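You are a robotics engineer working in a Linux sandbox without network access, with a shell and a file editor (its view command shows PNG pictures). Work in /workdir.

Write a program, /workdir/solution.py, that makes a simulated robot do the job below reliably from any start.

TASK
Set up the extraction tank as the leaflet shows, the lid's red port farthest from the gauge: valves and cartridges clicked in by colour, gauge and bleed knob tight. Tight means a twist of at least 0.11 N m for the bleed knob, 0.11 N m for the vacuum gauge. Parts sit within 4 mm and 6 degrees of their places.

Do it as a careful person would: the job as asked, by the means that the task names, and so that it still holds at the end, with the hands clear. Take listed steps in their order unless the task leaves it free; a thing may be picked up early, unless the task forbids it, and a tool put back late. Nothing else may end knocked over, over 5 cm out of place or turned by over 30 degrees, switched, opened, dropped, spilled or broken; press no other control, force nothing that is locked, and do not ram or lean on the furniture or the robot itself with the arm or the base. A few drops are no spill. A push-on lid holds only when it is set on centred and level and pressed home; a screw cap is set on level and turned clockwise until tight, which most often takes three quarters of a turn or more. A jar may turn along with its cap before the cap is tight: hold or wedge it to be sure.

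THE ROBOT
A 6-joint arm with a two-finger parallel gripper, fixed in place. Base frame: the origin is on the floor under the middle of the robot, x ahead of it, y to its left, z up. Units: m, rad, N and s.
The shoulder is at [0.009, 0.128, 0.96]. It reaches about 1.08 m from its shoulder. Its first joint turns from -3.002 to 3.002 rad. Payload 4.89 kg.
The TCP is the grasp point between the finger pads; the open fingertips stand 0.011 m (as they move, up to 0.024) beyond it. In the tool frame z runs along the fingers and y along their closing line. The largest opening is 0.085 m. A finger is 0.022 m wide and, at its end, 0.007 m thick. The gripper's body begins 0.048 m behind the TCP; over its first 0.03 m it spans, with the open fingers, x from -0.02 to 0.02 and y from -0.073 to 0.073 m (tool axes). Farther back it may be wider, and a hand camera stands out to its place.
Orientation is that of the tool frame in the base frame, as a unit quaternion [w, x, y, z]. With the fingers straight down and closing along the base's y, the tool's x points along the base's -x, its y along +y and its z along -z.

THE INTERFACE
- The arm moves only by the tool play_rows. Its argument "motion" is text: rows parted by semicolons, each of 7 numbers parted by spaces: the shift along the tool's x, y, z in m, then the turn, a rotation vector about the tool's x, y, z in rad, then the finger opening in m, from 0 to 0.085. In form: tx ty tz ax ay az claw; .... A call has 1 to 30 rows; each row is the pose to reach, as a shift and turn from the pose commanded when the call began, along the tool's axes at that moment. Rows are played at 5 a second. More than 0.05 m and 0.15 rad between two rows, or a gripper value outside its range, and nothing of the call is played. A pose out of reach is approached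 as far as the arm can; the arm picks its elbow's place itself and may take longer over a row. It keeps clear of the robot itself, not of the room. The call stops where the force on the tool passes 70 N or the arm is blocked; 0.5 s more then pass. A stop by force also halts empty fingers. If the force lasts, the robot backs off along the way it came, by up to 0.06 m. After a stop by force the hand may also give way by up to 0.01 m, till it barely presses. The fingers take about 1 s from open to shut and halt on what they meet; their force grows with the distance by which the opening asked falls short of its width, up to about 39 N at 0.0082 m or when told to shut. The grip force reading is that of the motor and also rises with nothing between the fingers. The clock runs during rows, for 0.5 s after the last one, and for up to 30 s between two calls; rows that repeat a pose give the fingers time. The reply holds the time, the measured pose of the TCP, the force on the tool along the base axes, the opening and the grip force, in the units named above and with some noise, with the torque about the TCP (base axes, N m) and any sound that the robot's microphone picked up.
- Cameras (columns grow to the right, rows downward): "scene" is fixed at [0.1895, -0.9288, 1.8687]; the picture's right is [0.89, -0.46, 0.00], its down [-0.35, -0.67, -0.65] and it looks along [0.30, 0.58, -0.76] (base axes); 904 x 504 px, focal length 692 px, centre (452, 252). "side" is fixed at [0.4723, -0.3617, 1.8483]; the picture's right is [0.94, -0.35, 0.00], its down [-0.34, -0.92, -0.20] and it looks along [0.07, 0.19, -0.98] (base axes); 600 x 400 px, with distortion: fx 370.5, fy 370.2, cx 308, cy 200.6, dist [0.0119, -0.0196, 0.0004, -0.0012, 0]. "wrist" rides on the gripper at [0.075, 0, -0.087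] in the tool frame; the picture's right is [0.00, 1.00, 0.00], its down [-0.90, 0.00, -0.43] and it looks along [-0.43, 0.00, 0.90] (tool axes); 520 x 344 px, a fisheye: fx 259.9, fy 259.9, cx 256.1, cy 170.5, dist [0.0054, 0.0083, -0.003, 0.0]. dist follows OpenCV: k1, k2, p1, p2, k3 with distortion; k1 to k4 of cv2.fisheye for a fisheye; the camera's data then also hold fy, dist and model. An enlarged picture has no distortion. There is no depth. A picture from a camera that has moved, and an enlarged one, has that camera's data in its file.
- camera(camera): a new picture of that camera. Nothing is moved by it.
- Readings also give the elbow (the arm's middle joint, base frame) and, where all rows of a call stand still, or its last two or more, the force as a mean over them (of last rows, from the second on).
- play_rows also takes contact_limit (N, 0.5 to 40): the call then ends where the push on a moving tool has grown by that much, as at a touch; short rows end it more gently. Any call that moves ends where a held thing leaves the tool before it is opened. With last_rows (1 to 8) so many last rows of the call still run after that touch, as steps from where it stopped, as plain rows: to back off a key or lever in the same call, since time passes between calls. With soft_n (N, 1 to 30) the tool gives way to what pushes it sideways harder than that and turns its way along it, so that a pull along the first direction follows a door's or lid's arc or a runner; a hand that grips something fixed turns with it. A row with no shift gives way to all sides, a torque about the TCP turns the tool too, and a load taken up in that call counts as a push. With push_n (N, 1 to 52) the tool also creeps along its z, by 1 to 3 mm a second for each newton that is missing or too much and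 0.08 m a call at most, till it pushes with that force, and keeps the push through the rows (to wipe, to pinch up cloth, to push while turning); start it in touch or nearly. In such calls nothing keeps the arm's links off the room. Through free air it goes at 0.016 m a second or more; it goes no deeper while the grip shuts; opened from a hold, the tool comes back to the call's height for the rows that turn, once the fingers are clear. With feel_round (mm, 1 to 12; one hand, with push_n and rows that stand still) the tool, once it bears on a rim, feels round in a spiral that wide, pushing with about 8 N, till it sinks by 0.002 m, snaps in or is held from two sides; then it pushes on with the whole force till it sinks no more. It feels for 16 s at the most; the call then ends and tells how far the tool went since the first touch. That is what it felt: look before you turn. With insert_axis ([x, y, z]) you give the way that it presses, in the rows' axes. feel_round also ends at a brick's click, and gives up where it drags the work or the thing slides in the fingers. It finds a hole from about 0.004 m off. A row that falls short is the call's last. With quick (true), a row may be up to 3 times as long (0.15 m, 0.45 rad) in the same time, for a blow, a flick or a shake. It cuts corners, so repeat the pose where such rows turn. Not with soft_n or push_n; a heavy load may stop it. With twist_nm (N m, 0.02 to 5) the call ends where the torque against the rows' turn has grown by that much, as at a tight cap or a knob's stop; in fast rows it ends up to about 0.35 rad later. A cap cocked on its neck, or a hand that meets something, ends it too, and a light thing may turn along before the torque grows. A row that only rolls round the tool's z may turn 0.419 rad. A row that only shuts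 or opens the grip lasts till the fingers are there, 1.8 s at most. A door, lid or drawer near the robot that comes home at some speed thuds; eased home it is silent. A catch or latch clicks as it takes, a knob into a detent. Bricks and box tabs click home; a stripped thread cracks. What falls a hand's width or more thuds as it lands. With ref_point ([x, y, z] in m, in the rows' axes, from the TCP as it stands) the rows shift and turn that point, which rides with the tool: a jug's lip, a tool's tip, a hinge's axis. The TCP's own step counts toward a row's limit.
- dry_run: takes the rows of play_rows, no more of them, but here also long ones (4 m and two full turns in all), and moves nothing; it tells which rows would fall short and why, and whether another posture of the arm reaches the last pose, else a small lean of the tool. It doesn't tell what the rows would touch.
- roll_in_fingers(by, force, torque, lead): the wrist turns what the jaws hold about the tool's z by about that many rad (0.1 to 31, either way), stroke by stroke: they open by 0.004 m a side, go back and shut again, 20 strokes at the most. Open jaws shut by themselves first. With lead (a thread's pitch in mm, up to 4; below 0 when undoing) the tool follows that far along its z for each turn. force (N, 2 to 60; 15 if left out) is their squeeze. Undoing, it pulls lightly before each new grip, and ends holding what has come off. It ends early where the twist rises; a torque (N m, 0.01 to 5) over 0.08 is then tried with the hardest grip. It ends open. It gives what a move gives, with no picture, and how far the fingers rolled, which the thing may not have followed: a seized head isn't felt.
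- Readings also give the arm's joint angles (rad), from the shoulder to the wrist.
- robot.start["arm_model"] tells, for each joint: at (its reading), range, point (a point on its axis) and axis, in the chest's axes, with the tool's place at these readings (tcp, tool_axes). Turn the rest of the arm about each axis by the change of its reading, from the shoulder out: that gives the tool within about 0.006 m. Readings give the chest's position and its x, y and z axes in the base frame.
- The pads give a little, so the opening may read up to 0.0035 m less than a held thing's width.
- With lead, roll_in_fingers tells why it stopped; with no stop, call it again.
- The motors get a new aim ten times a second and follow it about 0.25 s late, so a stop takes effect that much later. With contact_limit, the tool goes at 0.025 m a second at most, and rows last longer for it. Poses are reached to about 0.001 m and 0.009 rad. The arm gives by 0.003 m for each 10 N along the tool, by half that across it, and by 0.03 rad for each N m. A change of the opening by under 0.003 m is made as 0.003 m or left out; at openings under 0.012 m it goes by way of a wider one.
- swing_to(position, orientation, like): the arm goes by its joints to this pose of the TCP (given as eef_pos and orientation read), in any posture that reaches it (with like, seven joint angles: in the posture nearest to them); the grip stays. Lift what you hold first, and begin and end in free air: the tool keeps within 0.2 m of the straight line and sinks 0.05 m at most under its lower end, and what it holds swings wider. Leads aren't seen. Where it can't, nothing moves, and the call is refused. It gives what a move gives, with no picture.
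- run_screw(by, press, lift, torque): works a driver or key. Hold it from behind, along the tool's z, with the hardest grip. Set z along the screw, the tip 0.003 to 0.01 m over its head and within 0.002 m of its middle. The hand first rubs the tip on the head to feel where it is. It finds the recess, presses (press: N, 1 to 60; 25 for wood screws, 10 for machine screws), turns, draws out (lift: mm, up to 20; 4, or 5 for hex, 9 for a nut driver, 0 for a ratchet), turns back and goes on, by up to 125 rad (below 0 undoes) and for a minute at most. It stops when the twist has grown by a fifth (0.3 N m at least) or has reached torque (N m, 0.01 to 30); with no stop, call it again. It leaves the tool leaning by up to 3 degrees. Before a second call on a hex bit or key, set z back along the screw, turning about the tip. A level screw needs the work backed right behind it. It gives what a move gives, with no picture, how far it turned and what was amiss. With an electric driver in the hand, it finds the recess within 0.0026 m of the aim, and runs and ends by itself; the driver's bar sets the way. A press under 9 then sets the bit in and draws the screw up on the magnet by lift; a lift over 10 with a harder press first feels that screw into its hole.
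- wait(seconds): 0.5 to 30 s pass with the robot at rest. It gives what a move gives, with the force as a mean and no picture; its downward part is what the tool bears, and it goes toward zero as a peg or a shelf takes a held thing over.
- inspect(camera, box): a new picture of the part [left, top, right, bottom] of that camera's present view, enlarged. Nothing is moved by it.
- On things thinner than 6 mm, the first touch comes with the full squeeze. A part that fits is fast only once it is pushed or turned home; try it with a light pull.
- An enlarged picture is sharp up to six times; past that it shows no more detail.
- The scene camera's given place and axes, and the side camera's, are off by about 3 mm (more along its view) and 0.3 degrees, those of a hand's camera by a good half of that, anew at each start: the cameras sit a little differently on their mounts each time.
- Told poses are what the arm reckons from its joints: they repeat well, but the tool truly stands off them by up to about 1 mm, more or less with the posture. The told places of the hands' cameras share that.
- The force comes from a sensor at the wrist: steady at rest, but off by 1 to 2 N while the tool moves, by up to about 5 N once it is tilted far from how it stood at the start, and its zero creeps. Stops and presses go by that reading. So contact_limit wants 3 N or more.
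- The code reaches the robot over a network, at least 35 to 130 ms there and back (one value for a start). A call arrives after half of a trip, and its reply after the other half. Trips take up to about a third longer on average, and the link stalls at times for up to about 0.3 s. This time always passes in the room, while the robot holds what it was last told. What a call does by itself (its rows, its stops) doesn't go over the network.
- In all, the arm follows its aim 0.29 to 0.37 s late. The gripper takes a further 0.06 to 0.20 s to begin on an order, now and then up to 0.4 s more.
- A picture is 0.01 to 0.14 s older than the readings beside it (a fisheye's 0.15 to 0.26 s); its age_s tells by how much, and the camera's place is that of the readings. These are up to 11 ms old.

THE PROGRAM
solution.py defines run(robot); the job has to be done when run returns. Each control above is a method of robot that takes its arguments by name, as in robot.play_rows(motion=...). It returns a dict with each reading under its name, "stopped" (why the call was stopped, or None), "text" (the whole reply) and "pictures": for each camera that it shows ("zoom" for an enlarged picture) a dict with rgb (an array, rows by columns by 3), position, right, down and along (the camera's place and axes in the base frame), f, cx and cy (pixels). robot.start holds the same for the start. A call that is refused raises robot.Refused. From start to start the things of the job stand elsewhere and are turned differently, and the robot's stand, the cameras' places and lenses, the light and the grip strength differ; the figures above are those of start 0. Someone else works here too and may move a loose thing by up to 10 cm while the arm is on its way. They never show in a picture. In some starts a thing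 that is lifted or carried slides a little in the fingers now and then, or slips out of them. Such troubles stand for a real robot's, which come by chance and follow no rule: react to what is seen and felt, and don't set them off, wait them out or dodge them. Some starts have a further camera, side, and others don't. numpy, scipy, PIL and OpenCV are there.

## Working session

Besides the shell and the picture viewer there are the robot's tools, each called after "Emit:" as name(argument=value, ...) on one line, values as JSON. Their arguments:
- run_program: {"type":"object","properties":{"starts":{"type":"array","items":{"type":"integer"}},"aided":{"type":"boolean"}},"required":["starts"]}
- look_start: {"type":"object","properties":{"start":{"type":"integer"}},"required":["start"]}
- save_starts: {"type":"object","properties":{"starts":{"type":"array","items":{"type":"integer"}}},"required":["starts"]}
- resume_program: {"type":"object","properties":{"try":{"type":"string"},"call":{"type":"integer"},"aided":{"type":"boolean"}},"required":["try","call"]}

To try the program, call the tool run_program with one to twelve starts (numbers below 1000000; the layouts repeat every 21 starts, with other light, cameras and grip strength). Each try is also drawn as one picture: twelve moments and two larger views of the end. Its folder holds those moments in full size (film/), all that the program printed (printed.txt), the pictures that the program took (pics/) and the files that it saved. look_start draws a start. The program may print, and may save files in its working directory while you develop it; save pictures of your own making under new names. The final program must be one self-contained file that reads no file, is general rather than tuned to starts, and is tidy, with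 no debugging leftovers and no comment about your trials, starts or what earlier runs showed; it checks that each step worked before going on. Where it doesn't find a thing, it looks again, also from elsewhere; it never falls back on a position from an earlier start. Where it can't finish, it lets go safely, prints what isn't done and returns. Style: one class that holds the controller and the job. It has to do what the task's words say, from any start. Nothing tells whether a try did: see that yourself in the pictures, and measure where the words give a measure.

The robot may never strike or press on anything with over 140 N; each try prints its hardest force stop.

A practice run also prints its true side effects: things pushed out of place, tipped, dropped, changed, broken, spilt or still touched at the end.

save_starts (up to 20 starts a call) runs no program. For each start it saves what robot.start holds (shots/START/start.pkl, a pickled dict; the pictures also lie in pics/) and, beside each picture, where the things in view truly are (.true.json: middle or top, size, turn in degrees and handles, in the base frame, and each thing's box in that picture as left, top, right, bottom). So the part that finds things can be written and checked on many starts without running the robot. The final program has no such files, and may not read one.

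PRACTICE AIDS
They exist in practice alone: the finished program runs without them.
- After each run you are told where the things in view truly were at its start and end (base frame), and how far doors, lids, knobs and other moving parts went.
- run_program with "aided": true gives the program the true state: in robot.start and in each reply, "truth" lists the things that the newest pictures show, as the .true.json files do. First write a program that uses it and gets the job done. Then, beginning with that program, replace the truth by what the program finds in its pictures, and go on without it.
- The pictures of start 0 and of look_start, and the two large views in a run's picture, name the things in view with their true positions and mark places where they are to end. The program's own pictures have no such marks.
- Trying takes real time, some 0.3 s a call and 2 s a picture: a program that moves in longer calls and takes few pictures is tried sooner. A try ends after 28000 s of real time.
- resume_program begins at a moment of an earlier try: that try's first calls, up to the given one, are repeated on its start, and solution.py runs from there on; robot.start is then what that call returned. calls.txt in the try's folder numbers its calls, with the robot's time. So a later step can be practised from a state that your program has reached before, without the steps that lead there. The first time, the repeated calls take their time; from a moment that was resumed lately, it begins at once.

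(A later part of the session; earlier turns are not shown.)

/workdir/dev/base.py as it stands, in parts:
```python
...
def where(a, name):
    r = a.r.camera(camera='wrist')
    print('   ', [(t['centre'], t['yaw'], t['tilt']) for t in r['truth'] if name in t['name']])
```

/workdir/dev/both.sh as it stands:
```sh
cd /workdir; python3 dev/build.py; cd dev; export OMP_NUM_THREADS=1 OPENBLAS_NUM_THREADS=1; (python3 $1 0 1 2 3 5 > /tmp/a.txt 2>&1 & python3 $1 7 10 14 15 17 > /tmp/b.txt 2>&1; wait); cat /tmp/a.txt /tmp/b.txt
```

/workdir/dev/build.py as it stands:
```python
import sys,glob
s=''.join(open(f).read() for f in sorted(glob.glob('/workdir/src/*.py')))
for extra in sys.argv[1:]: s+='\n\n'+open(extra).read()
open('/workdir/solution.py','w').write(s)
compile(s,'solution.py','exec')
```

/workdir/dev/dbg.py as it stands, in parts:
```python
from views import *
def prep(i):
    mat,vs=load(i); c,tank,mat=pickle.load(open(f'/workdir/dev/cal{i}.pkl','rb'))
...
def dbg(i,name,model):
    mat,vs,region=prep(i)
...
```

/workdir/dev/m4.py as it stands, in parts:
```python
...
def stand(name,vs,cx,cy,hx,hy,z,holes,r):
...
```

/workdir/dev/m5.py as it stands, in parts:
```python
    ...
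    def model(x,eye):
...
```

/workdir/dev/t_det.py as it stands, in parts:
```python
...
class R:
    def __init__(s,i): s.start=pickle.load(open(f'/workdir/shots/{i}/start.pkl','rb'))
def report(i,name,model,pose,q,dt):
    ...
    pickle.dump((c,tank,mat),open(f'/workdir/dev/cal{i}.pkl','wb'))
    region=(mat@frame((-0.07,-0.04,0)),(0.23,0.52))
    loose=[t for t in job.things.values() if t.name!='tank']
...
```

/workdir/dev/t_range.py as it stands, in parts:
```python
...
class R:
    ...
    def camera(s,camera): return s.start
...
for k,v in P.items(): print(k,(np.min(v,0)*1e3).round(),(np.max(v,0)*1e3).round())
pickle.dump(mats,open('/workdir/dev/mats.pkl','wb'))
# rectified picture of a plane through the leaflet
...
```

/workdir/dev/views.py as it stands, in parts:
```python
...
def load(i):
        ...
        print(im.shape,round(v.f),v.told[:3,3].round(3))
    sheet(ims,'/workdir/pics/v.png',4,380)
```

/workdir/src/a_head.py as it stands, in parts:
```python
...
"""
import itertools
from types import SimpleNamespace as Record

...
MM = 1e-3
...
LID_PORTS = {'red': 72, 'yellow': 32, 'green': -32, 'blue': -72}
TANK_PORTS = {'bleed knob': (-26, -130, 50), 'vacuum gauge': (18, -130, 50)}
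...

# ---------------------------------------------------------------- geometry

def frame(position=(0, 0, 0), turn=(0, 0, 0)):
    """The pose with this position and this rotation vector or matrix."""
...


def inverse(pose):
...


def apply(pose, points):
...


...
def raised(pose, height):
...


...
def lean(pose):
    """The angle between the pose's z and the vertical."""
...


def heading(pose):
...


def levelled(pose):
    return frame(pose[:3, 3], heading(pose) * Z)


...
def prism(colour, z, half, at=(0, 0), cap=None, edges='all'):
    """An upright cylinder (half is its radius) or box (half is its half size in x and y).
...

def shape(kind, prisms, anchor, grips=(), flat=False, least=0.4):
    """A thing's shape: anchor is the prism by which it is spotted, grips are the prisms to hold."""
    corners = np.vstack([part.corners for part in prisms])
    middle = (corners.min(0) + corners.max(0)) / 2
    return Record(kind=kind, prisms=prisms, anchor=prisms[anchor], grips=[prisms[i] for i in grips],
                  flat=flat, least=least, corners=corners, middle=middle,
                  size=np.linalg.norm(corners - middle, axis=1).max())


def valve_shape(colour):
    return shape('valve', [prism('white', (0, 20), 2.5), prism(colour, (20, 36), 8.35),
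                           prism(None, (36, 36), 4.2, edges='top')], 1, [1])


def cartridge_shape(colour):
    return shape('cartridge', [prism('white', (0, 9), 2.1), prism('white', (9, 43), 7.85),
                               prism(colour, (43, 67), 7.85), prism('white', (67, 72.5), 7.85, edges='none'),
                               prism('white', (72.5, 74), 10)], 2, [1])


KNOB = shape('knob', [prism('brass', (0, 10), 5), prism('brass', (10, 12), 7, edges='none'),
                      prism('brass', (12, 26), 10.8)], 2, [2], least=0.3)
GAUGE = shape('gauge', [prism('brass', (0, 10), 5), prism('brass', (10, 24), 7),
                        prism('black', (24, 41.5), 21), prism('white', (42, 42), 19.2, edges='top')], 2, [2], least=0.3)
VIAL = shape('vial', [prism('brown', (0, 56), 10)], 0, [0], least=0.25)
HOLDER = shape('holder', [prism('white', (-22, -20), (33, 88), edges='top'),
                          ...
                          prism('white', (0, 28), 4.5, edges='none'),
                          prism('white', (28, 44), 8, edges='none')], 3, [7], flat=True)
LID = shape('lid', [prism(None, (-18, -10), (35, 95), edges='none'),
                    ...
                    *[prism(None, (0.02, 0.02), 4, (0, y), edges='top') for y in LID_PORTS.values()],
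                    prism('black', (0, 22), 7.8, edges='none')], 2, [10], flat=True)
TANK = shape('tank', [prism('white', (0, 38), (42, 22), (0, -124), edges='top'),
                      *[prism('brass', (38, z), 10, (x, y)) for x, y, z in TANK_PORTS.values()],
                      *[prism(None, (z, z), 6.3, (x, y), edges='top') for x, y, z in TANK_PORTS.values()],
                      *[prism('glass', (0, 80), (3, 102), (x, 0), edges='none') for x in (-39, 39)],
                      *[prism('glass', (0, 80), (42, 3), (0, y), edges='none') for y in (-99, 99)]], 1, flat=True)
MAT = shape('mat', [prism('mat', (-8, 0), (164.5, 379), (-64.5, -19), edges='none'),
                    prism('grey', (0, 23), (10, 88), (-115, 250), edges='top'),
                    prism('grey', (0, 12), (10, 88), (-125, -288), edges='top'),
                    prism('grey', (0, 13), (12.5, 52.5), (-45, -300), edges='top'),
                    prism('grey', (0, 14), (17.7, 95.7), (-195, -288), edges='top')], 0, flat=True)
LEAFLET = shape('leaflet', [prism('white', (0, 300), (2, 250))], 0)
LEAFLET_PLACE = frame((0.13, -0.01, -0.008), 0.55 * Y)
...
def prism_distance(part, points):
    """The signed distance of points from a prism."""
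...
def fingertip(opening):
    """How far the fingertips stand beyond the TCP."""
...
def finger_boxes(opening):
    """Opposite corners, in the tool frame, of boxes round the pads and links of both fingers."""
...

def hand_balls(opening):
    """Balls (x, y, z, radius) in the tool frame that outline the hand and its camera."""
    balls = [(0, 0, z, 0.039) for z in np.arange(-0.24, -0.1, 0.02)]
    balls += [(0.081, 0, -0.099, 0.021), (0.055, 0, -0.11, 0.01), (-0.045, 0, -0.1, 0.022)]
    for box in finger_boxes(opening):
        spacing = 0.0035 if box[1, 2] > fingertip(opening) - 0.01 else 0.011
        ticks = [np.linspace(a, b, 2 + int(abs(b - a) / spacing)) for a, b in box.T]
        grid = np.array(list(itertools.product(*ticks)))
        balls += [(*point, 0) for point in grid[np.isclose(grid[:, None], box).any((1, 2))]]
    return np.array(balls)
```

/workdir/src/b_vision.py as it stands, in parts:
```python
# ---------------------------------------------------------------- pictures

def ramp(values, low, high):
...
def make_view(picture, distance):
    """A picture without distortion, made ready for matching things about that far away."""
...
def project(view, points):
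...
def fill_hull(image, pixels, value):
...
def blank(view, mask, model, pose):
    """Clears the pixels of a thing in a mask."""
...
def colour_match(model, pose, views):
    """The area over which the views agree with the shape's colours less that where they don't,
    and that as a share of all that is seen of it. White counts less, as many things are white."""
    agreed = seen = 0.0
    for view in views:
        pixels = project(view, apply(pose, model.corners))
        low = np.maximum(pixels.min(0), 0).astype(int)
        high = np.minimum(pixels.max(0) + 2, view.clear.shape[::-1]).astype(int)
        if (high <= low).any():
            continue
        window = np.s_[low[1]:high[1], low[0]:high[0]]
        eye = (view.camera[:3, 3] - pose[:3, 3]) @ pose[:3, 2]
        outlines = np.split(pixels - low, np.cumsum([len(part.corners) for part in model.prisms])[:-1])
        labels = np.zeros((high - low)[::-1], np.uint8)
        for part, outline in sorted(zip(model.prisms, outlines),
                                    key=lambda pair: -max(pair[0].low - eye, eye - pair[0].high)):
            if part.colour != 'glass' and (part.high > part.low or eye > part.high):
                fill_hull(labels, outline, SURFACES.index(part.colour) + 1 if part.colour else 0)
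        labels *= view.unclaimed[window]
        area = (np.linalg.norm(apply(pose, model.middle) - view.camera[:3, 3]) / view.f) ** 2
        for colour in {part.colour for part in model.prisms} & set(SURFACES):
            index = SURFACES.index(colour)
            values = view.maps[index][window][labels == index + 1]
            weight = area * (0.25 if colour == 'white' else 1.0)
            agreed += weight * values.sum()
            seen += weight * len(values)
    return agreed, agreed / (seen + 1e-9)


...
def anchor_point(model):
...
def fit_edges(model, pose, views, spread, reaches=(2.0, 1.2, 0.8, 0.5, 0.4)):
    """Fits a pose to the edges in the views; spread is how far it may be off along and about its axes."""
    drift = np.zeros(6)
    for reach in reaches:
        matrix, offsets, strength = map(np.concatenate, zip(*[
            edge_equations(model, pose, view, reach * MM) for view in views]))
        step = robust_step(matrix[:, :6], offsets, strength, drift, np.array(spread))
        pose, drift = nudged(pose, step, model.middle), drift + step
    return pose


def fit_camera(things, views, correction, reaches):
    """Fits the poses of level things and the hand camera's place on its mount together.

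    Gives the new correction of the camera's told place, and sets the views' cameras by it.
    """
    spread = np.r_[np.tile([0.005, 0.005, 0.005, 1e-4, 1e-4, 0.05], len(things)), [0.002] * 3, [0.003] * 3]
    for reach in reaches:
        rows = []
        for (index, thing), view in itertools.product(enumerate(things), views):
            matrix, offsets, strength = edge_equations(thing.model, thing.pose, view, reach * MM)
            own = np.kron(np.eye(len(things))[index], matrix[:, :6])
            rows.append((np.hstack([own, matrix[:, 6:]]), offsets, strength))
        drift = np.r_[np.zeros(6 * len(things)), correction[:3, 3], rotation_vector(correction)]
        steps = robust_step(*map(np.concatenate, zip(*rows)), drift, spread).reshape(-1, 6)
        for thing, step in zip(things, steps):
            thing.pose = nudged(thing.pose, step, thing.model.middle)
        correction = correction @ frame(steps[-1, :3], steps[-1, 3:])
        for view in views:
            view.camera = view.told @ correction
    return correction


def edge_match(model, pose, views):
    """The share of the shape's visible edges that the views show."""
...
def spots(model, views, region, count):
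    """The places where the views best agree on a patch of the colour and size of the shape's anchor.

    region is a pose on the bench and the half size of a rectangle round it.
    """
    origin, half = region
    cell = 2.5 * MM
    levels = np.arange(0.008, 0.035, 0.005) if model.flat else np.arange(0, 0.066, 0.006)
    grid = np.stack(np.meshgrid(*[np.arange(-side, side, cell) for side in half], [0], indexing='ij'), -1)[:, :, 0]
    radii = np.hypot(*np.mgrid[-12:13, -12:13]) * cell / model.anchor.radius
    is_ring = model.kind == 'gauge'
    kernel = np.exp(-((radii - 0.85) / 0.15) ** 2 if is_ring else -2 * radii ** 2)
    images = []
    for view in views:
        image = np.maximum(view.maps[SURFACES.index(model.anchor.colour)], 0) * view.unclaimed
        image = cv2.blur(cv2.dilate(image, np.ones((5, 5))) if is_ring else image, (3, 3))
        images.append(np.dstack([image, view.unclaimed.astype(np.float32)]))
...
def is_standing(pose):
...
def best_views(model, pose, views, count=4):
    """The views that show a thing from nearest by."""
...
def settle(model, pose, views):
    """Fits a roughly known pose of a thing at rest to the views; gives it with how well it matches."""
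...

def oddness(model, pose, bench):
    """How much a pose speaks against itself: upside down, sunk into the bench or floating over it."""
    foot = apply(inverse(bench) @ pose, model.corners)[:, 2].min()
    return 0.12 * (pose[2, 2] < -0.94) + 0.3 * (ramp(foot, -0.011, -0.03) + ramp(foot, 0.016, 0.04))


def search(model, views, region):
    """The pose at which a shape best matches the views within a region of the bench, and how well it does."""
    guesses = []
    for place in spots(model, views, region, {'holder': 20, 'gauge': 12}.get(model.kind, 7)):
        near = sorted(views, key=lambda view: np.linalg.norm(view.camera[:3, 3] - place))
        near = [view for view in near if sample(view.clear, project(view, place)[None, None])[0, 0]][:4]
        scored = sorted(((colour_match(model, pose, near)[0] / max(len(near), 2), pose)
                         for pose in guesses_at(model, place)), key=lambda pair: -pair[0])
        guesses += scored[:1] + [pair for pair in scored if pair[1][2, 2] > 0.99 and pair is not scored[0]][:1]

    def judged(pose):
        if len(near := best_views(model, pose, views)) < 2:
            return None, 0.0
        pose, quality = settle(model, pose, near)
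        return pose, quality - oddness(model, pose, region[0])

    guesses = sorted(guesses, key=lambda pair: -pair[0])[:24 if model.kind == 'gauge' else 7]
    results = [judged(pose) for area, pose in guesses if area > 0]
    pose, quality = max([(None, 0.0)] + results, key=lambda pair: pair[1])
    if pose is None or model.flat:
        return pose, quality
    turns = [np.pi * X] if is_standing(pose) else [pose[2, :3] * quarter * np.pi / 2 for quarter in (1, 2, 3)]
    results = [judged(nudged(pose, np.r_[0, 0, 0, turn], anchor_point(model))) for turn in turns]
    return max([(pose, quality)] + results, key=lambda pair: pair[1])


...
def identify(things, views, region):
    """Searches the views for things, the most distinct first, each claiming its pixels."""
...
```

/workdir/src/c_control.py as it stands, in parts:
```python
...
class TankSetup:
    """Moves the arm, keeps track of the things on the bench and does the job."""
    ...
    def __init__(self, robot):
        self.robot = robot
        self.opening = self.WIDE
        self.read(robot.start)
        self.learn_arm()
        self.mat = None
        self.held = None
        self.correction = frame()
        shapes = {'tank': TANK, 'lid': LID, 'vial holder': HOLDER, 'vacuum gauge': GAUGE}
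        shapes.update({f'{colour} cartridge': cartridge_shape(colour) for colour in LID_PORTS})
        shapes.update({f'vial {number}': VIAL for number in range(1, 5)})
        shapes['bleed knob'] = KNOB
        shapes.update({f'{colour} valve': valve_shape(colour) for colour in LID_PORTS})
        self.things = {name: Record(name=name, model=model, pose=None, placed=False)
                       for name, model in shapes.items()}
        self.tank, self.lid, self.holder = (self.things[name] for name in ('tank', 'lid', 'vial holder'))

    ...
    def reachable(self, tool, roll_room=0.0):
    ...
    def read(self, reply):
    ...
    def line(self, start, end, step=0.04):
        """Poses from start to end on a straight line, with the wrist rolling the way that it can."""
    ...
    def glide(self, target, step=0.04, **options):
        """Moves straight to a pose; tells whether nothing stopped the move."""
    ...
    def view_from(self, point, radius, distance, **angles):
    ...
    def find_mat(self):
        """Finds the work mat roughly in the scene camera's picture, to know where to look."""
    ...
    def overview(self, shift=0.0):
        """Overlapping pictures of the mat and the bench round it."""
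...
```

```bash
cd /workdir && sed -i 's/results = \[judged(pose) for area, pose in guesses if area > 0\]/results = [judged(pose) for _, pose in guesses]/' src/b_vision.py && bash dev/both.sh t_det.py
```

```text
0 time 31 q li84 ho91 ga50 ca69 ca69 ca73 ca77 vi50 vi48 vi36 vi36 kn73 va82 va69 va79 va74
1 time 26 q li87 ho91 ga61 ca83 ca71 ca87 ca81 vi49 vi45 vi42 vi42 kn55 va72 va65 va80 va82
2 time 24 q li86 ho92 ga72 ca70 ca88 ca86 ca78 vi41 vi41 vi39 vi32 kn72 va72 va73 va82 va55
3 time 23 q li86 ho90 ga55 ca73 ca73 ca80 ca82 vi44 vi45 vi43 vi41 kn49 va70 va70 va87 va68
5 time 27 q li83 ho97 ga57 ca78 ca64 ca80 ca78 vi43 vi43 vi42 vi31 kn58 va77 va84 va77 va68
7 time 25 q li86 ho95 ga58 ca80 ca78 ca89 ca83 vi47 vi47 vi41 vi39 kn54 va67 va75 va81 va79
10 vacuum gauge err [ -5.  507.5   6.6] tilt 99 0 q 0.49 t 0 BAD
10 time 28 q li87 ho91 ga48 ca73 ca77 ca80 ca71 vi36 vi39 vi36 vi33 kn60 va66 va77 va84 va79
14 time 24 q li87 ho87 ga71 ca88 ca79 ca85 ca80 vi49 vi42 vi43 vi39 kn57 va80 va78 va87 va59
15 bleed knob err [ 0.6 -0.3  0.1] tilt 6 0 q 0.72 t 0 BAD
15 time 22 q li87 ho86 ga59 ca81 ca81 ca83 ca80 vi53 vi38 vi37 vi36 kn71 va69 va72 va80 va70
17 time 22 q li88 ho91 ga63 ca86 ca73 ca81 ca85 vi45 vi42 vi37 vi36 kn70 va82 va86 va84 va70
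```

```bash
cd /workdir && python3 - <<'E'
s=open('src/b_vision.py').read()
a=s.index("def oddness("); b=s.index("def search(")
s=s[:a]+'''def oddness(model, pose, mat):
    """How much a pose speaks against itself: upside down, floating, or sunk into the bench or a stand."""
    local = inverse(mat) @ pose
    foot = apply(local, model.corners)[:, 2].min()
    body = apply(local, model.anchor.corners)
    sunk = 0 if is_standing(pose) else min(prism_distance(stand, body).min() for stand in MAT.prisms[1:])
    return (0.12 * (pose[2, 2] < -0.94) + 0.2 * ramp(sunk, -0.002, -0.006)
            + 0.3 * (ramp(foot, -0.011, -0.03) + ramp(foot, 0.016, 0.04)))


'''+s[b:]
s=s.replace("weight = area * (0.25 if colour == 'white' else 1.0)","weight = area * (1.0 if colour != 'white' else 0.7 if model.kind == 'gauge' else 0.25)")
open('src/b_vision.py','w').write(s)
s=open('src/a_head.py').read()
s=s.replace("19.2, edges='top')], 2, [2], least=0.3)","19.2, edges='top')], 2, [2])")
open('src/a_head.py','w').write(s)
E
bash dev/both.sh t_det.py
```

```text
0 time 25 q li84 ho91 ga65 ca63 ca69 ca73 ca78 vi50 vi48 vi36 vi36 kn73 va82 va69 va74 va74
1 time 20 q li87 ho91 ga69 ca83 ca71 ca87 ca65 vi49 vi45 vi42 vi42 kn55 va72 va65 va80 va82
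2 time 23 q li86 ho92 ga77 ca70 ca88 ca86 ca78 vi41 vi41 vi39 vi32 kn72 va72 va73 va82 va55
3 time 21 q li86 ho90 ga68 ca73 ca73 ca80 ca82 vi43 vi45 vi43 vi41 kn49 va70 va70 va87 va68
5 time 25 q li83 ho97 ga71 ca78 ca64 ca80 ca78 vi43 vi43 vi42 vi31 kn58 va77 va84 va57 va68
7 time 20 q li86 ho95 ga71 ca80 ca78 ca89 ca83 vi47 vi47 vi41 vi39 kn54 va67 va75 va81 va79
10 time 31 q li87 ho91 ga57 ca73 ca77 ca80 ca51 vi36 vi39 vi36 vi33 kn60 va66 va77 va84 va79
14 time 22 q li87 ho87 ga77 ca88 ca79 ca85 ca80 vi49 vi42 vi43 vi39 kn57 va80 va78 va87 va59
15 bleed knob err [ 0.6 -0.3  0.1] tilt 6 0 q 0.72 t 0 BAD
15 time 18 q li87 ho86 ga67 ca81 ca81 ca83 ca80 vi53 vi38 vi37 vi36 kn71 va69 va72 va80 va70
17 time 21 q li88 ho91 ga63 ca86 ca73 ca81 ca85 vi45 vi42 vi37 vi36 kn70 va82 va86 va84 va70
```

```bash
cd /workdir && python3 - <<'E'
s=open('src/b_vision.py').read()
s=s.replace('''    region is a pose on the bench and the half size of a rectangle round it.
    """
    origin, half = region
''','''    region is the mat's pose and two opposite corners of a rectangle in its plane.
    """
    origin, low, high = region
''')
s=s.replace("grid = np.stack(np.meshgrid(*[np.arange(-side, side, cell) for side in half], [0], indexing='ij'), -1)[:, :, 0]","grid = level_grid(low, high, cell)")
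open('src/b_vision.py','w').write(s)
s=open('src/a_head.py').read()
s=s.replace('''def levelled(pose):
    return frame(pose[:3, 3], heading(pose) * Z)
''','''def level_grid(low, high, cell):
    """Points at height zero that fill the rectangle between two corners."""
    ticks = [np.arange(first, last, cell) for first, last in zip(low, high)]
    return np.stack(np.meshgrid(*ticks, [0.0], indexing='ij'), -1)[:, :, 0]
''')
s=s.replace("def shape(kind, prisms, anchor, grips=(), flat=False, least=0.4):\n    \"\"\"A thing's shape: anchor is the prism by which it is spotted, grips are the prisms to hold.\"\"\"",
"def shape(kind, prisms, anchor=0, grip=None, flat=False, least=0.4):\n    \"\"\"A thing's shape.\n\n    anchor is the prism by which it is spotted, grip the radius and the span along z of what to\n    hold it by, and least the match from which on it counts as seen.\n    \"\"\"")
s=s.replace("grips=[prisms[i] for i in grips],","grip=grip and np.array(grip) * MM,")
s=s.replace("edges='top')], 1, [1])","edges='top')], 1, (8.35, 20, 36))")
s=s.replace("prism('white', (72.5, 74), 10)], 2, [1])","prism('white', (72.5, 74), 10)], 2, (7.85, 9, 72))")
s=s.replace("10.8)], 2, [2], least=0.3)","10.8)], 2, (10.8, 12, 26), least=0.3)")
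s=s.replace("19.2, edges='top')], 2, [2])","19.2, edges='top')],\n              2, (21, 24, 42))")
s=s.replace("], 0, [0], least=0.25)","], 0, (10, 0, 56), least=0.25)")
s=s.replace("], 3, [7], flat=True)","], 3, (8, 28, 44), flat=True)")
s=s.replace("], 2, [10], flat=True)","], 2, (7.8, 0, 22), flat=True)")
s=s.replace("""(-195, -288), edges='top')], 0, flat=True)""","""(-195, -288), edges='top'),
                    *[prism('grey', (0, 10), (33, 6), (-22, y), edges='none') for y in (195, 295)]], flat=True)""")
s=s.replace("(2, 250))], 0)","(2, 250))])")
a=s.index("def hand_balls(")
s=s[:a]+'''def box_points(box, spacing):
    """Points on the faces of a box."""
    ticks = [np.linspace(a, b, 2 + int(abs(b - a) / spacing)) for a, b in box.T]
    grid = np.array(list(itertools.product(*ticks)))
    return grid[np.isclose(grid[:, None], box).any((1, 2))]


def finger_points(opening):
    """Points in the tool frame on the ends of both fingers."""
    return np.vstack([box_points(box, 0.004) for box in finger_boxes(opening)[:4]])


def body_points(opening):
    """Points in the tool frame on the rest of the hand and on its camera."""
    boxes = finger_boxes(opening)[4:] + [np.array([(0.04, -0.016, -0.125), (0.1, 0.016, -0.08)]),
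                                         np.array([(-0.06, -0.02, -0.12), (-0.03, 0.02, -0.078)])]
    barrel = [(0.04 * np.cos(angle), 0.04 * np.sin(angle), z)
              for angle in np.arange(0, 6.28, 0.35) for z in np.arange(-0.2, -0.07, 0.012)]
    return np.vstack([box_points(box, 0.012) for box in boxes] + [barrel])

'''
open('src/a_head.py','w').write(s)
s=open('dev/t_det.py').read()
s=s.replace("region=(mat@frame((-0.07,-0.04,0)),(0.23,0.52))","region=(mat,(-0.3,-0.56),(0.16,0.48))")
open('dev/t_det.py','w').write(s)
s=open('dev/dbg.py').read()
s=s.replace("(mat@frame((-0.07,-0.04,0)),(0.23,0.52))","(mat,(-0.3,-0.56),(0.16,0.48))")
open('dev/dbg.py','w').write(s)
E
cd dev; python3 - <<'E'
from views import *
mats=pickle.load(open('mats.pkl','rb'))
ims=[]
for i in range(20):
    p=pickle.load(open(f'/workdir/shots/{i}/start.pkl','rb'))['pictures']['scene']
    v=make_view(p,1.2); im=p['rgb'].copy()
    for y in (-0.62,0.6):
        for z,col in ((-0.008,(255,0,0)),(0.2,(0,0,255))):
            q=project(v,apply(mats[i],[(-0.27,y,z),(0.13,y,z)])).astype(int); cv2.line(im,tuple(q[0]),tuple(q[1]),col,2)
    cv2.putText(im,str(i),(10,40),0,1.4,(255,0,0),3)
    ims.append(cv2.resize(im,(400,223),interpolation=cv2.INTER_AREA))
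cv2.imwrite('/workdir/pics/v.png',np.vstack([np.hstack(ims[k:k+4]) for k in range(0,20,4)])[...,::-1])
E
```

```text
(no output)
```

View /workdir/pics/v.png

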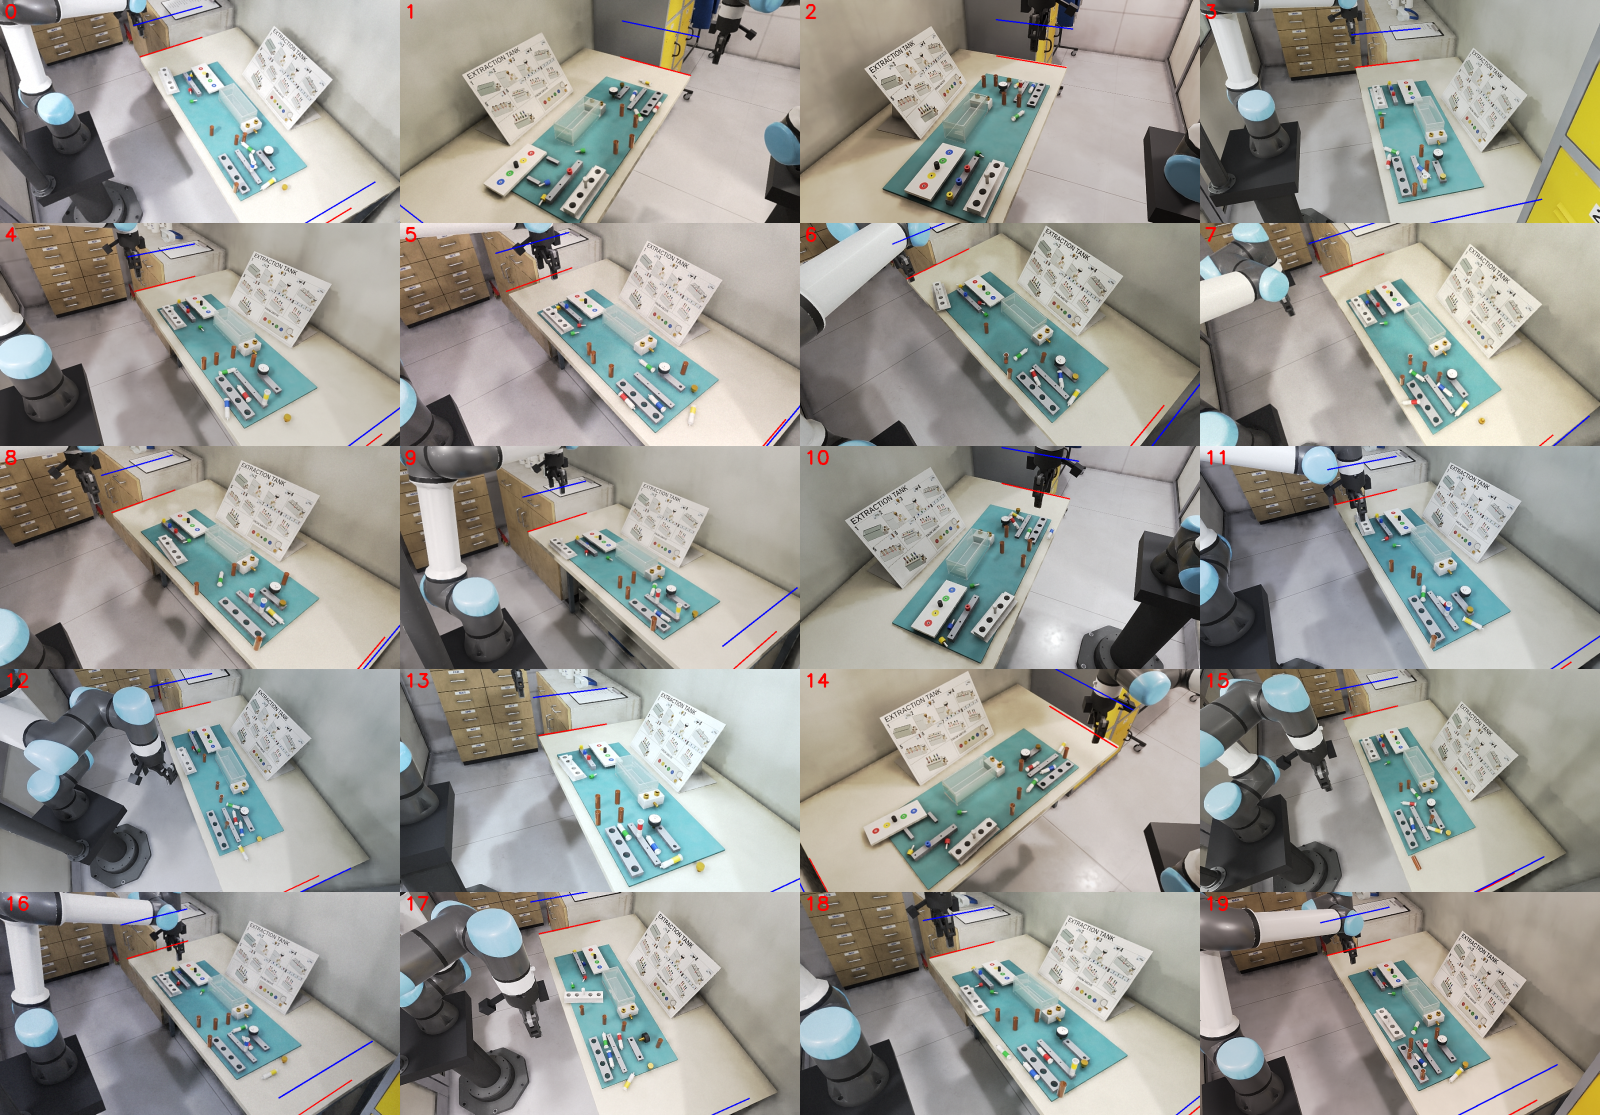

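```bash
cd /workdir && cat > src/bb_grips.py <<'E'

# ---------------------------------------------------------------- grips

RELIEF_CORNER = np.array([-0.45, -0.8])
FINGER_MARGINS = (1, 2, 3, 5)


def relief(mat, obstacles):
    """Maps, in cells of 1 mm, of how high things stand on the bench, widened by various margins.

    The bench's ends, its back and the leaflet count as walls.
    """
    cells = level_grid(RELIEF_CORNER, -RELIEF_CORNER, MM)
    leaflet = np.where(np.abs(cells[..., 1]) < 0.26, (cells[..., 0] - 0.115) * 1.7, -1)
    heights = np.maximum(np.minimum(leaflet, 0.27), -0.008).astype(np.float32)
    heights[(cells[..., 0] > 0.36) | (np.abs(cells[..., 1] + 0.01) > 0.63) & (cells[..., 0] > -0.35)] = 1
    slices = []
    for model, pose in [(MAT, mat)] + obstacles:
        local = inverse(mat) @ pose
        for part in model.prisms:
            bottom, top = np.split(apply(local, part.corners), 2)
            count = int((part.high - part.low) * np.sin(lean(local)) / 0.005) + 1
            rings = np.linspace(bottom, top, count + 1)
            slices += [np.vstack(pair) for pair in zip(rings, rings[1:])]
    for points in sorted(slices, key=lambda points: points[:, 2].max()):
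        fill_hull(heights, (points[:, :2] - RELIEF_CORNER)[:, ::-1] / MM, points[:, 2].max())
    widened = {margin: cv2.dilate(heights, cv2.getStructuringElement(cv2.MORPH_ELLIPSE, (2 * margin + 1,) * 2))
               for margin in (*FINGER_MARGINS, 8)}
    widened[55] = cv2.dilate(heights, np.ones((111, 111), np.uint8))
    return Record(origin=inverse(mat), heights=widened)


def headroom(ground, points, margin):
    """How high the points are above all that stands within a margin, in mm, of them."""
    local = apply(ground.origin, points)
    heights = ground.heights[margin]
    cells = np.clip(np.rint((local[..., :2] - RELIEF_CORNER) / MM).astype(int), 0, np.array(heights.shape) - 1)
    return local[..., 2] - heights[cells[..., 0], cells[..., 1]]


def across_grips(model):
    """Ways to hold a thing with the fingers closing across its axis.

    Each has the tool's pose in the thing's frame, the angle between tool and axis, and a
    measure of how firmly it holds.
    """
    radius, low, high = model.grip
    tip = fingertip(2 * radius)
    axis = np.arange(low + 0.5 * MM, high, MM)[:, None] * Z
    fingers = np.vstack([finger_points(2 * radius + 0.001), body_points(2 * radius + 0.001)])
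    widest = 45 if model.flat else 135 if model.kind in ('knob', 'gauge', 'valve') else 90
    angles = [sign * angle for angle in (15, 30, 37.5, 45, 52.5, 60, 75, 90, 120, 135) for sign in (1, -1)]
    grips = []
    for angle in np.radians([0] + [angle for angle in angles if abs(angle) <= widest]):
        corner = np.array([-0.011 * np.sign(np.tan(angle + 1e-6)), 0, tip])
        depths = [11] if angle == 0 else [8, 11] if abs(angle) < 0.3 else [5, 6, 7, 8.5, 11]
        for depth, station in itertools.product(np.array(depths) * MM, np.arange(low, high + 0.012, (high - low) / 8)):
            tool = frame((np.sign(angle + 1e-6) * depth, 0, station + MM), (np.pi - angle) * Y) @ frame(-corner)
            local = apply(inverse(tool), axis)
            held = axis[(np.abs(local[:, 0]) < 0.011) & (np.abs(local[:, 2] - tip + 0.0185) < 0.0185), 2]
            points = apply(tool, fingers)
            if len(held) >= 7 and min(prism_distance(part, points).min() for part in model.prisms) > 0:
                firmness = 3 * min(len(held), 14) / 14 + 2 * min(depth / 0.007, 1)
                grips.append(Record(tool=tool, angle=angle, width=2 * radius, firmness=firmness,
                                    foot=points[:, 2].min(), middle=held.mean()))
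    return grips


def endwise_grips(model):
    """Ways to hold a thing by its two ends, for when its sides can't be reached."""
    length = model.corners[:, 2].max()
    turn = frame(turn=np.pi / 2 * X) @ frame(turn=-np.pi / 2 * Y)
    return [Record(tool=frame((0, 0, length / 2), flip * Y) @ turn @ frame((offset, 0, depth - fingertip(length))),
                   angle=None, width=length, firmness=1.5 - 150 * abs(offset) + 200 * depth)
            for flip in (0, np.pi) for offset in (-0.006, -0.003, 0, 0.003, 0.006) for depth in (0.004, 0.006)]


def spun(pose, count):
    """A round thing's pose turned about its axis in equal steps, the first with its y level."""
    level = np.arctan2(-pose[2, 1], -pose[2, 0]) if not is_standing(pose) else 0.0
    return [pose @ frame(turn=(level + angle) * Z) for angle in np.linspace(0, 2 * np.pi, count, endpoint=False)]

E
cat > src/d_job.py <<'E'
    # ------------------------------------------------------------ keeping track of things

    def loose(self):
        return [thing for thing in self.things.values()
                if not thing.placed and not (self.held and thing is self.held.thing)]

    def others(self, *excluded):
        """The shapes and poses of the known things but these."""
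        return [(thing.model, thing.pose) for thing in self.things.values()
                if thing.pose is not None and not any(thing is other for other in excluded)]

    def claim(self, views, obstacles):
        for view in views:
            view.unclaimed = view.clear.copy()
            for model, pose in obstacles + [(LEAFLET, self.mat @ LEAFLET_PLACE)]:
                blank(view, view.unclaimed, model, pose)

    def find_tank(self):
        """Finds the tank, the mat and the hand camera's true place; gives the views of the bench."""
        for attempt in range(3):
            self.mat = self.find_mat()
            if self.mat is None:
                self.glide(frame(0.1 * Z, (-0.4, 0.8, 0)[attempt] * Z) @ self.tool)
                continue
            views = self.overview(0.04 * attempt)
            pose, quality = max((settle(TANK, guess, best_views(TANK, guess, views))
                                 for guess in (self.mat, search(TANK, views, (self.mat, (-0.15, -0.25), (0.1, 0)))[0])
                                 if guess is not None and len(best_views(TANK, guess, views)) > 1),
                                key=lambda pair: pair[1], default=(None, 0))
            if quality > TANK.least:
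                break
        else:
            raise Trouble('the tank was not found')
        self.tank.pose, self.tank.placed = pose, True
        ports = apply(pose, np.mean(list(TANK_PORTS.values()), 0) * MM)
        close = [self.view_from(ports, 0.055, distance, tilt=tilt, spin=spin) for distance, tilt, spin in
                 ((0.2, 0.2, -1.5), (0.36, 0.1, -1.5), (0.2, 0.1, 0), (0.24, 0.95, 0), (0.2, 0.2, 1.5), (0.36, 0.1, 1.5))]
        self.correction = fit_camera([self.tank], close, self.correction, (5, 4, 3, 2, 1.5, 1, 0.7, 0.5))
        self.correction = fit_camera([self.tank], close + views, self.correction, (1.5, 1, 0.7, 0.5, 0.4))
        self.mat = max((fit_edges(MAT, guess, views, [0.004, 0.004, 0.004, 1e-4, 1e-4, 0.02], (4, 3, 2, 1.5, 1))
                        for guess in (self.tank.pose, self.mat)), key=lambda pose: edge_match(MAT, pose, views))
        return views

    def survey(self, views=None):
        """Finds all things that are not yet in their places."""
        self.surveys += 1
        views = views or self.overview(0.05 * np.sin(2.4 * self.surveys))
        loose = self.loose()
        self.claim(views, self.others(*loose))
        for thing in loose:
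            thing.pose = None
        identify(loose, views, (self.mat, (-0.3, -0.58), (0.16, 0.52)))

    def examine(self, thing):
        """Measures a thing and its neighbours from close by; tells whether it is where it was."""
        point = apply(thing.pose, thing.model.middle)
        radius, distance = thing.model.size + (0.02 if thing.model.flat else 0.045), 0.28 if thing.model.flat else 0.24
        views = [self.view_from(point, radius, distance, sideways=sideways, tilt=tilt)
                 for sideways, tilt in ((-0.45, 0.1), (0, 0.6), (0.45, 0.1))]
        for other in self.loose():
            if other is not thing and other.pose is not None and len(best_views(other.model, other.pose, views)) > 2:
                self.claim(views, self.others(other))
                pose, quality = settle(other.model, other.pose, views)
                if quality > other.model.least + 0.1 and np.linalg.norm(pose[:3, 3] - other.pose[:3, 3]) < 0.008:
                    other.pose = pose
        self.claim(views, self.others(thing))
        pose, quality = settle(thing.model, thing.pose, views)
        if not thing.model.flat:
            near = apply(inverse(self.mat) @ thing.pose, anchor_point(thing.model))[:2]
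            pose, quality = max((pose, quality - oddness(thing.model, pose, self.mat) + 0.03),
                                search(thing.model, views, (self.mat, near - 0.035, near + 0.035)), key=lambda pair: pair[1])
        self.note('examine', thing, pose, quality, views)
        if quality < thing.model.least:
            return False
        thing.pose = pose
        return True

    def locate(self, thing):
        """Makes sure of where a thing is, searching the whole bench if need be."""
        for attempt in range(4):
            if attempt or thing.pose is None:
                self.survey()
            if thing.pose is not None and self.examine(thing):
                return
        raise Trouble(f'the {thing.name} was not found')

    # ------------------------------------------------------------ planning grips

    def stance(self, ground, tool, width, gaps, roll_room=0.1):
        """How good it is for the hand to come down to a pose, and the best of the gaps to leave
        between each finger and a thing of that width; None if it can't be there."""
        tilt = np.arccos(np.clip(-tool[2, 2], -1, 1))
        if tilt > 1.15 or not (self.reachable(tool, roll_room) and self.reachable(raised(tool, 0.06), roll_room)):
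            return None
        posture = self.posture(tool)
        if headroom(ground, posture.joints, 55).min() < 0.065:
            return None
        options = []
        for gap in gaps:
            opening = min(width + 2 * gap, self.WIDE)
            fingers, body = (apply(tool, points) for points in hand_points(round(opening, 4)))
            if headroom(ground, body, 8).min() > 0.003:
                clear = sum(headroom(ground, fingers, margin).min() > 0.8 * MM for margin in FINGER_MARGINS)
                options += [((0, 2, 3, 3.5)[clear - 1], opening)] if clear else []
        if not options:
            return None
        room, opening = max(options)
        return Record(tool=tool, opening=opening,
                      merit=room - 1.6 * tilt ** 2 - 0.12 * abs(posture.roll) - 2 * ramp(posture.bend, 0.6, 0.9))

    def plan(self, thing, goals, grips, rise=lambda grip: 0.0):
        """The best way to take a thing and bring it to one of the goal poses, or None.

        rise tells for a grip how far above the goal the thing is let go; None rules the grip out.
        """
        model = thing.model
        taking = relief(self.mat, self.others())
        giving = relief(self.mat, self.others(thing) + [(model, goals[0])] * (len(goals) < 3))
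        spins = np.linspace(0, 2 * np.pi, 24, endpoint=False)
        best = None
        for grip in sorted(grips, key=lambda grip: -grip.firmness):
            if rise(grip) is None:
                continue
            bonus = grip.firmness - 150 * rise(grip)
            if best and bonus + 7 < best.merit:
                continue

            def first(poses, ground, gaps):
                stances = [self.stance(ground, pose @ grip.tool, grip.width, gaps) for pose in poses]
                return max(filter(None, stances), key=lambda stance: stance.merit, default=None)

            ends = [raised(goal, rise(grip)) for goal in goals]
            if model.flat:
                pairs = [([thing.pose @ frame(turn=spin * Z)], [end @ frame(turn=spin * Z) for end in ends]) for spin in spins]
            else:
                pairs = [(spun(thing.pose, 24), [pose for end in ends for pose in spun(end, 24 if is_standing(end) else 2)])]
            for starts, finishes in pairs:
                take = first(starts, taking, (0.0025, 0.004, 0.006, 0.009))
                give = take and first(finishes, giving, (0.003, 0.005))
                if give and (not best or bonus + take.merit + give.merit > best.merit):
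                    in_hand = inverse(take.tool) @ (thing.pose if model.flat else take.tool @ inverse(grip.tool))
                    best = Record(thing=thing, grip=grip, take=take, give=give, in_hand=in_hand,
                                  goal=raised(give.tool @ in_hand, -rise(grip)), rise=rise(grip),
                                  merit=bonus + take.merit + give.merit)
        return best

E
python3 - <<'E'
s=open('/workdir/src/a_head.py').read()
a=s.index("def finger_points(")
s=s[:a]+'''@functools.lru_cache(None)
def hand_points(opening):
    """Points in the tool frame on the ends of the fingers, and on the rest of the hand and its camera."""
    boxes = finger_boxes(opening) + [np.array([(0.04, -0.016, -0.125), (0.1, 0.016, -0.08)]),
                                     np.array([(-0.06, -0.02, -0.12), (-0.03, 0.02, -0.078)])]
    barrel = [(0.04 * np.cos(angle), 0.04 * np.sin(angle), z)
              for angle in np.arange(0, 6.28, 0.35) for z in np.arange(-0.2, -0.07, 0.012)]
    return (np.vstack([box_points(box, 0.004) for box in boxes[:4]]),
            np.vstack([box_points(box, 0.012) for box in boxes[4:]] + [barrel]))

'''
s=s.replace("import itertools\n","import functools\nimport itertools\n")
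s=s.replace("\n\n# ---------------------------------------------------------------- geometry",'''

class Trouble(Exception):
    """A step of the job did not work."""


# ---------------------------------------------------------------- geometry''')
open('/workdir/src/a_head.py','w').write(s)
s=open('/workdir/src/bb_grips.py').read()
s=s.replace("np.vstack([finger_points(2 * radius + 0.001), body_points(2 * radius + 0.001)])","np.vstack(hand_points(2 * radius + MM))")
open('/workdir/src/bb_grips.py','w').write(s)
s=open('/workdir/src/b_vision.py').read()
s=s.replace('''    for reach in reaches:
        rows = []
        for (index''','''    for reach in reaches:
        for view in views:
            view.camera = view.told @ correction
        rows = []
        for (index''')
s=s.replace('''        correction = correction @ frame(steps[-1, :3], steps[-1, 3:])
        for view in views:
            view.camera = view.told @ correction
''','''        correction = correction @ frame(steps[-1, :3], steps[-1, 3:])
''')
open('/workdir/src/b_vision.py','w').write(s)
s=open('/workdir/src/c_control.py').read()
s=s.replace("        self.held = None\n","        self.held = None\n        self.surveys = 0\n")
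open('/workdir/src/c_control.py','w').write(s)
E
cat > dev/t_plan.py <<'E'
from views import *
import os
class R:
    def __init__(s,i): s.start=pickle.load(open(f'/workdir/shots/{i}/start.pkl','rb'))
def scene(i):
    job=TankSetup(R(i)); f=f'/workdir/dev/poses{i}.pkl'
    c,tank,mat=pickle.load(open(f'/workdir/dev/cal{i}.pkl','rb')); job.mat=mat; job.tank.pose=tank; job.tank.placed=True
    if not os.path.exists(f):
        _,vs=load(i)
        for v in vs: v.camera=v.told@c
        job.survey(vs[:12]); pickle.dump({n:t.pose for n,t in job.things.items()},open(f,'wb'))
    for n,p in pickle.load(open(f,'rb')).items(): job.things[n].pose=p
    return job
def show(i,th,p,t):
    d=np.degrees
    if p is None: print(i,th.name,'tilt',round(d(lean(th.pose))),'NO PLAN',round(t,1)); return
    print(i,th.name,'tilt',round(d(lean(th.pose))),'beta',round(d(p.grip.angle)),'firm %.1f'%p.grip.firmness,'take %.1f lean %d gap %.1f'%(p.take.merit,180-d(lean(p.take.tool)),(p.take.opening-p.grip.width)*500),'give %.1f lean %d'%(p.give.merit,180-d(lean(p.give.tool))),'rise %.1f'%(p.rise*1e3),'t %.1f'%t)
if __name__=='__main__':
  for i in map(int,sys.argv[1:]):
    job=scene(i); T=job.tank.pose
    steps=[(n,[T@frame(np.array(p)*MM-0.005*Z)]) for n,p in TANK_PORTS.items()]
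    steps+=[('vial holder',[T@frame(0.028*Z,a*Z) for a in (0,np.pi)])]
    steps+=[(f'vial {k+1}',[T@frame((0,y*MM,0.009))]) for k,y in enumerate(LID_PORTS.values())]
    steps+=[('lid',[T@frame(0.09*Z)])]
    steps+=[(f'{c} valve',[T@frame((0,y*MM,0.07))]) for c,y in LID_PORTS.items()]
    steps+=[(f'{c} cartridge',[T@frame((0,y*MM,0.097))]) for c,y in LID_PORTS.items()]
    for n,goals in steps:
        th=job.things[n]; t=time.time(); g=across_grips(th.model)
        rise=(lambda g: r if (r:=max(0.022-g.foot,0))<0.0101 else None) if 'valve' in n else (lambda g:0.0)
        if n in TANK_PORTS: g=[x for x in g if x.angle==0]
        p=job.plan(th,goals,g,rise); show(i,th,p,time.time()-t)
        th.pose=goals[0]; th.placed=True
E
python3 dev/build.py; cd dev; time python3 t_plan.py 1
```

```text
1 bleed knob tilt 0 beta 0 firm 4.8 take 3.5 lean 0 gap 9.0 give 2.9 lean 0 rise 0.0 t 0.5
1 vacuum gauge tilt 0 beta 0 firm 5.0 take 3.5 lean 0 gap 9.0 give 2.9 lean 0 rise 0.0 t 0.5
1 vial holder tilt 0 beta 0 firm 5.0 take 3.5 lean 0 gap 9.0 give 3.0 lean 0 rise 0.0 t 4.7
1 vial 1 tilt 0 beta 0 firm 4.8 take 3.5 lean 0 gap 9.0 give 2.9 lean 0 rise 0.0 t 7.3
1 vial 2 tilt 0 beta 0 firm 4.8 take 3.5 lean 0 gap 9.0 give 2.9 lean 0 rise 0.0 t 8.0
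1 vial 3 tilt 0 beta 0 firm 4.8 take 3.5 lean 0 gap 9.0 give 2.9 lean 0 rise 0.0 t 6.7
1 vial 4 tilt 0 beta 0 firm 4.8 take 3.5 lean 0 gap 9.0 give 2.9 lean 0 rise 0.0 t 8.6
1 lid tilt 0 beta -15 firm 5.0 take 3.1 lean 15 gap 9.0 give 2.9 lean 15 rise 0.0 t 1.3
1 red valve tilt 0 beta 0 firm 5.0 take 3.5 lean 0 gap 9.0 give 3.0 lean 0 rise 1.0 t 0.9
1 yellow valve tilt 88 NO PLAN 1.3
1 green valve tilt 88 beta -45 firm 4.8 take 2.5 lean 43 gap 9.0 give 1.9 lean 45 rise 6.5 t 2.7
1 blue valve tilt 89 beta -53 firm 5.0 take 2.3 lean 36 gap 6.0 give 1.3 lean 52 rise 6.4 t 1.8
1 red cartridge tilt 88 NO PLAN 3.9
1 yellow cartridge tilt 87 beta -45 firm 5.0 take 2.6 lean 41 gap 9.0 give 0.9 lean 45 rise 0.0 t 5.1
1 green cartridge tilt 88 beta -38 firm 4.6 take 2.2 lean 50 gap 9.0 give 1.2 lean 37 rise 0.0 t 4.0
1 blue cartridge tilt 88 NO PLAN 3.0
real	1m25.586s
user	1m24.466s
sys	0m0.784s
```

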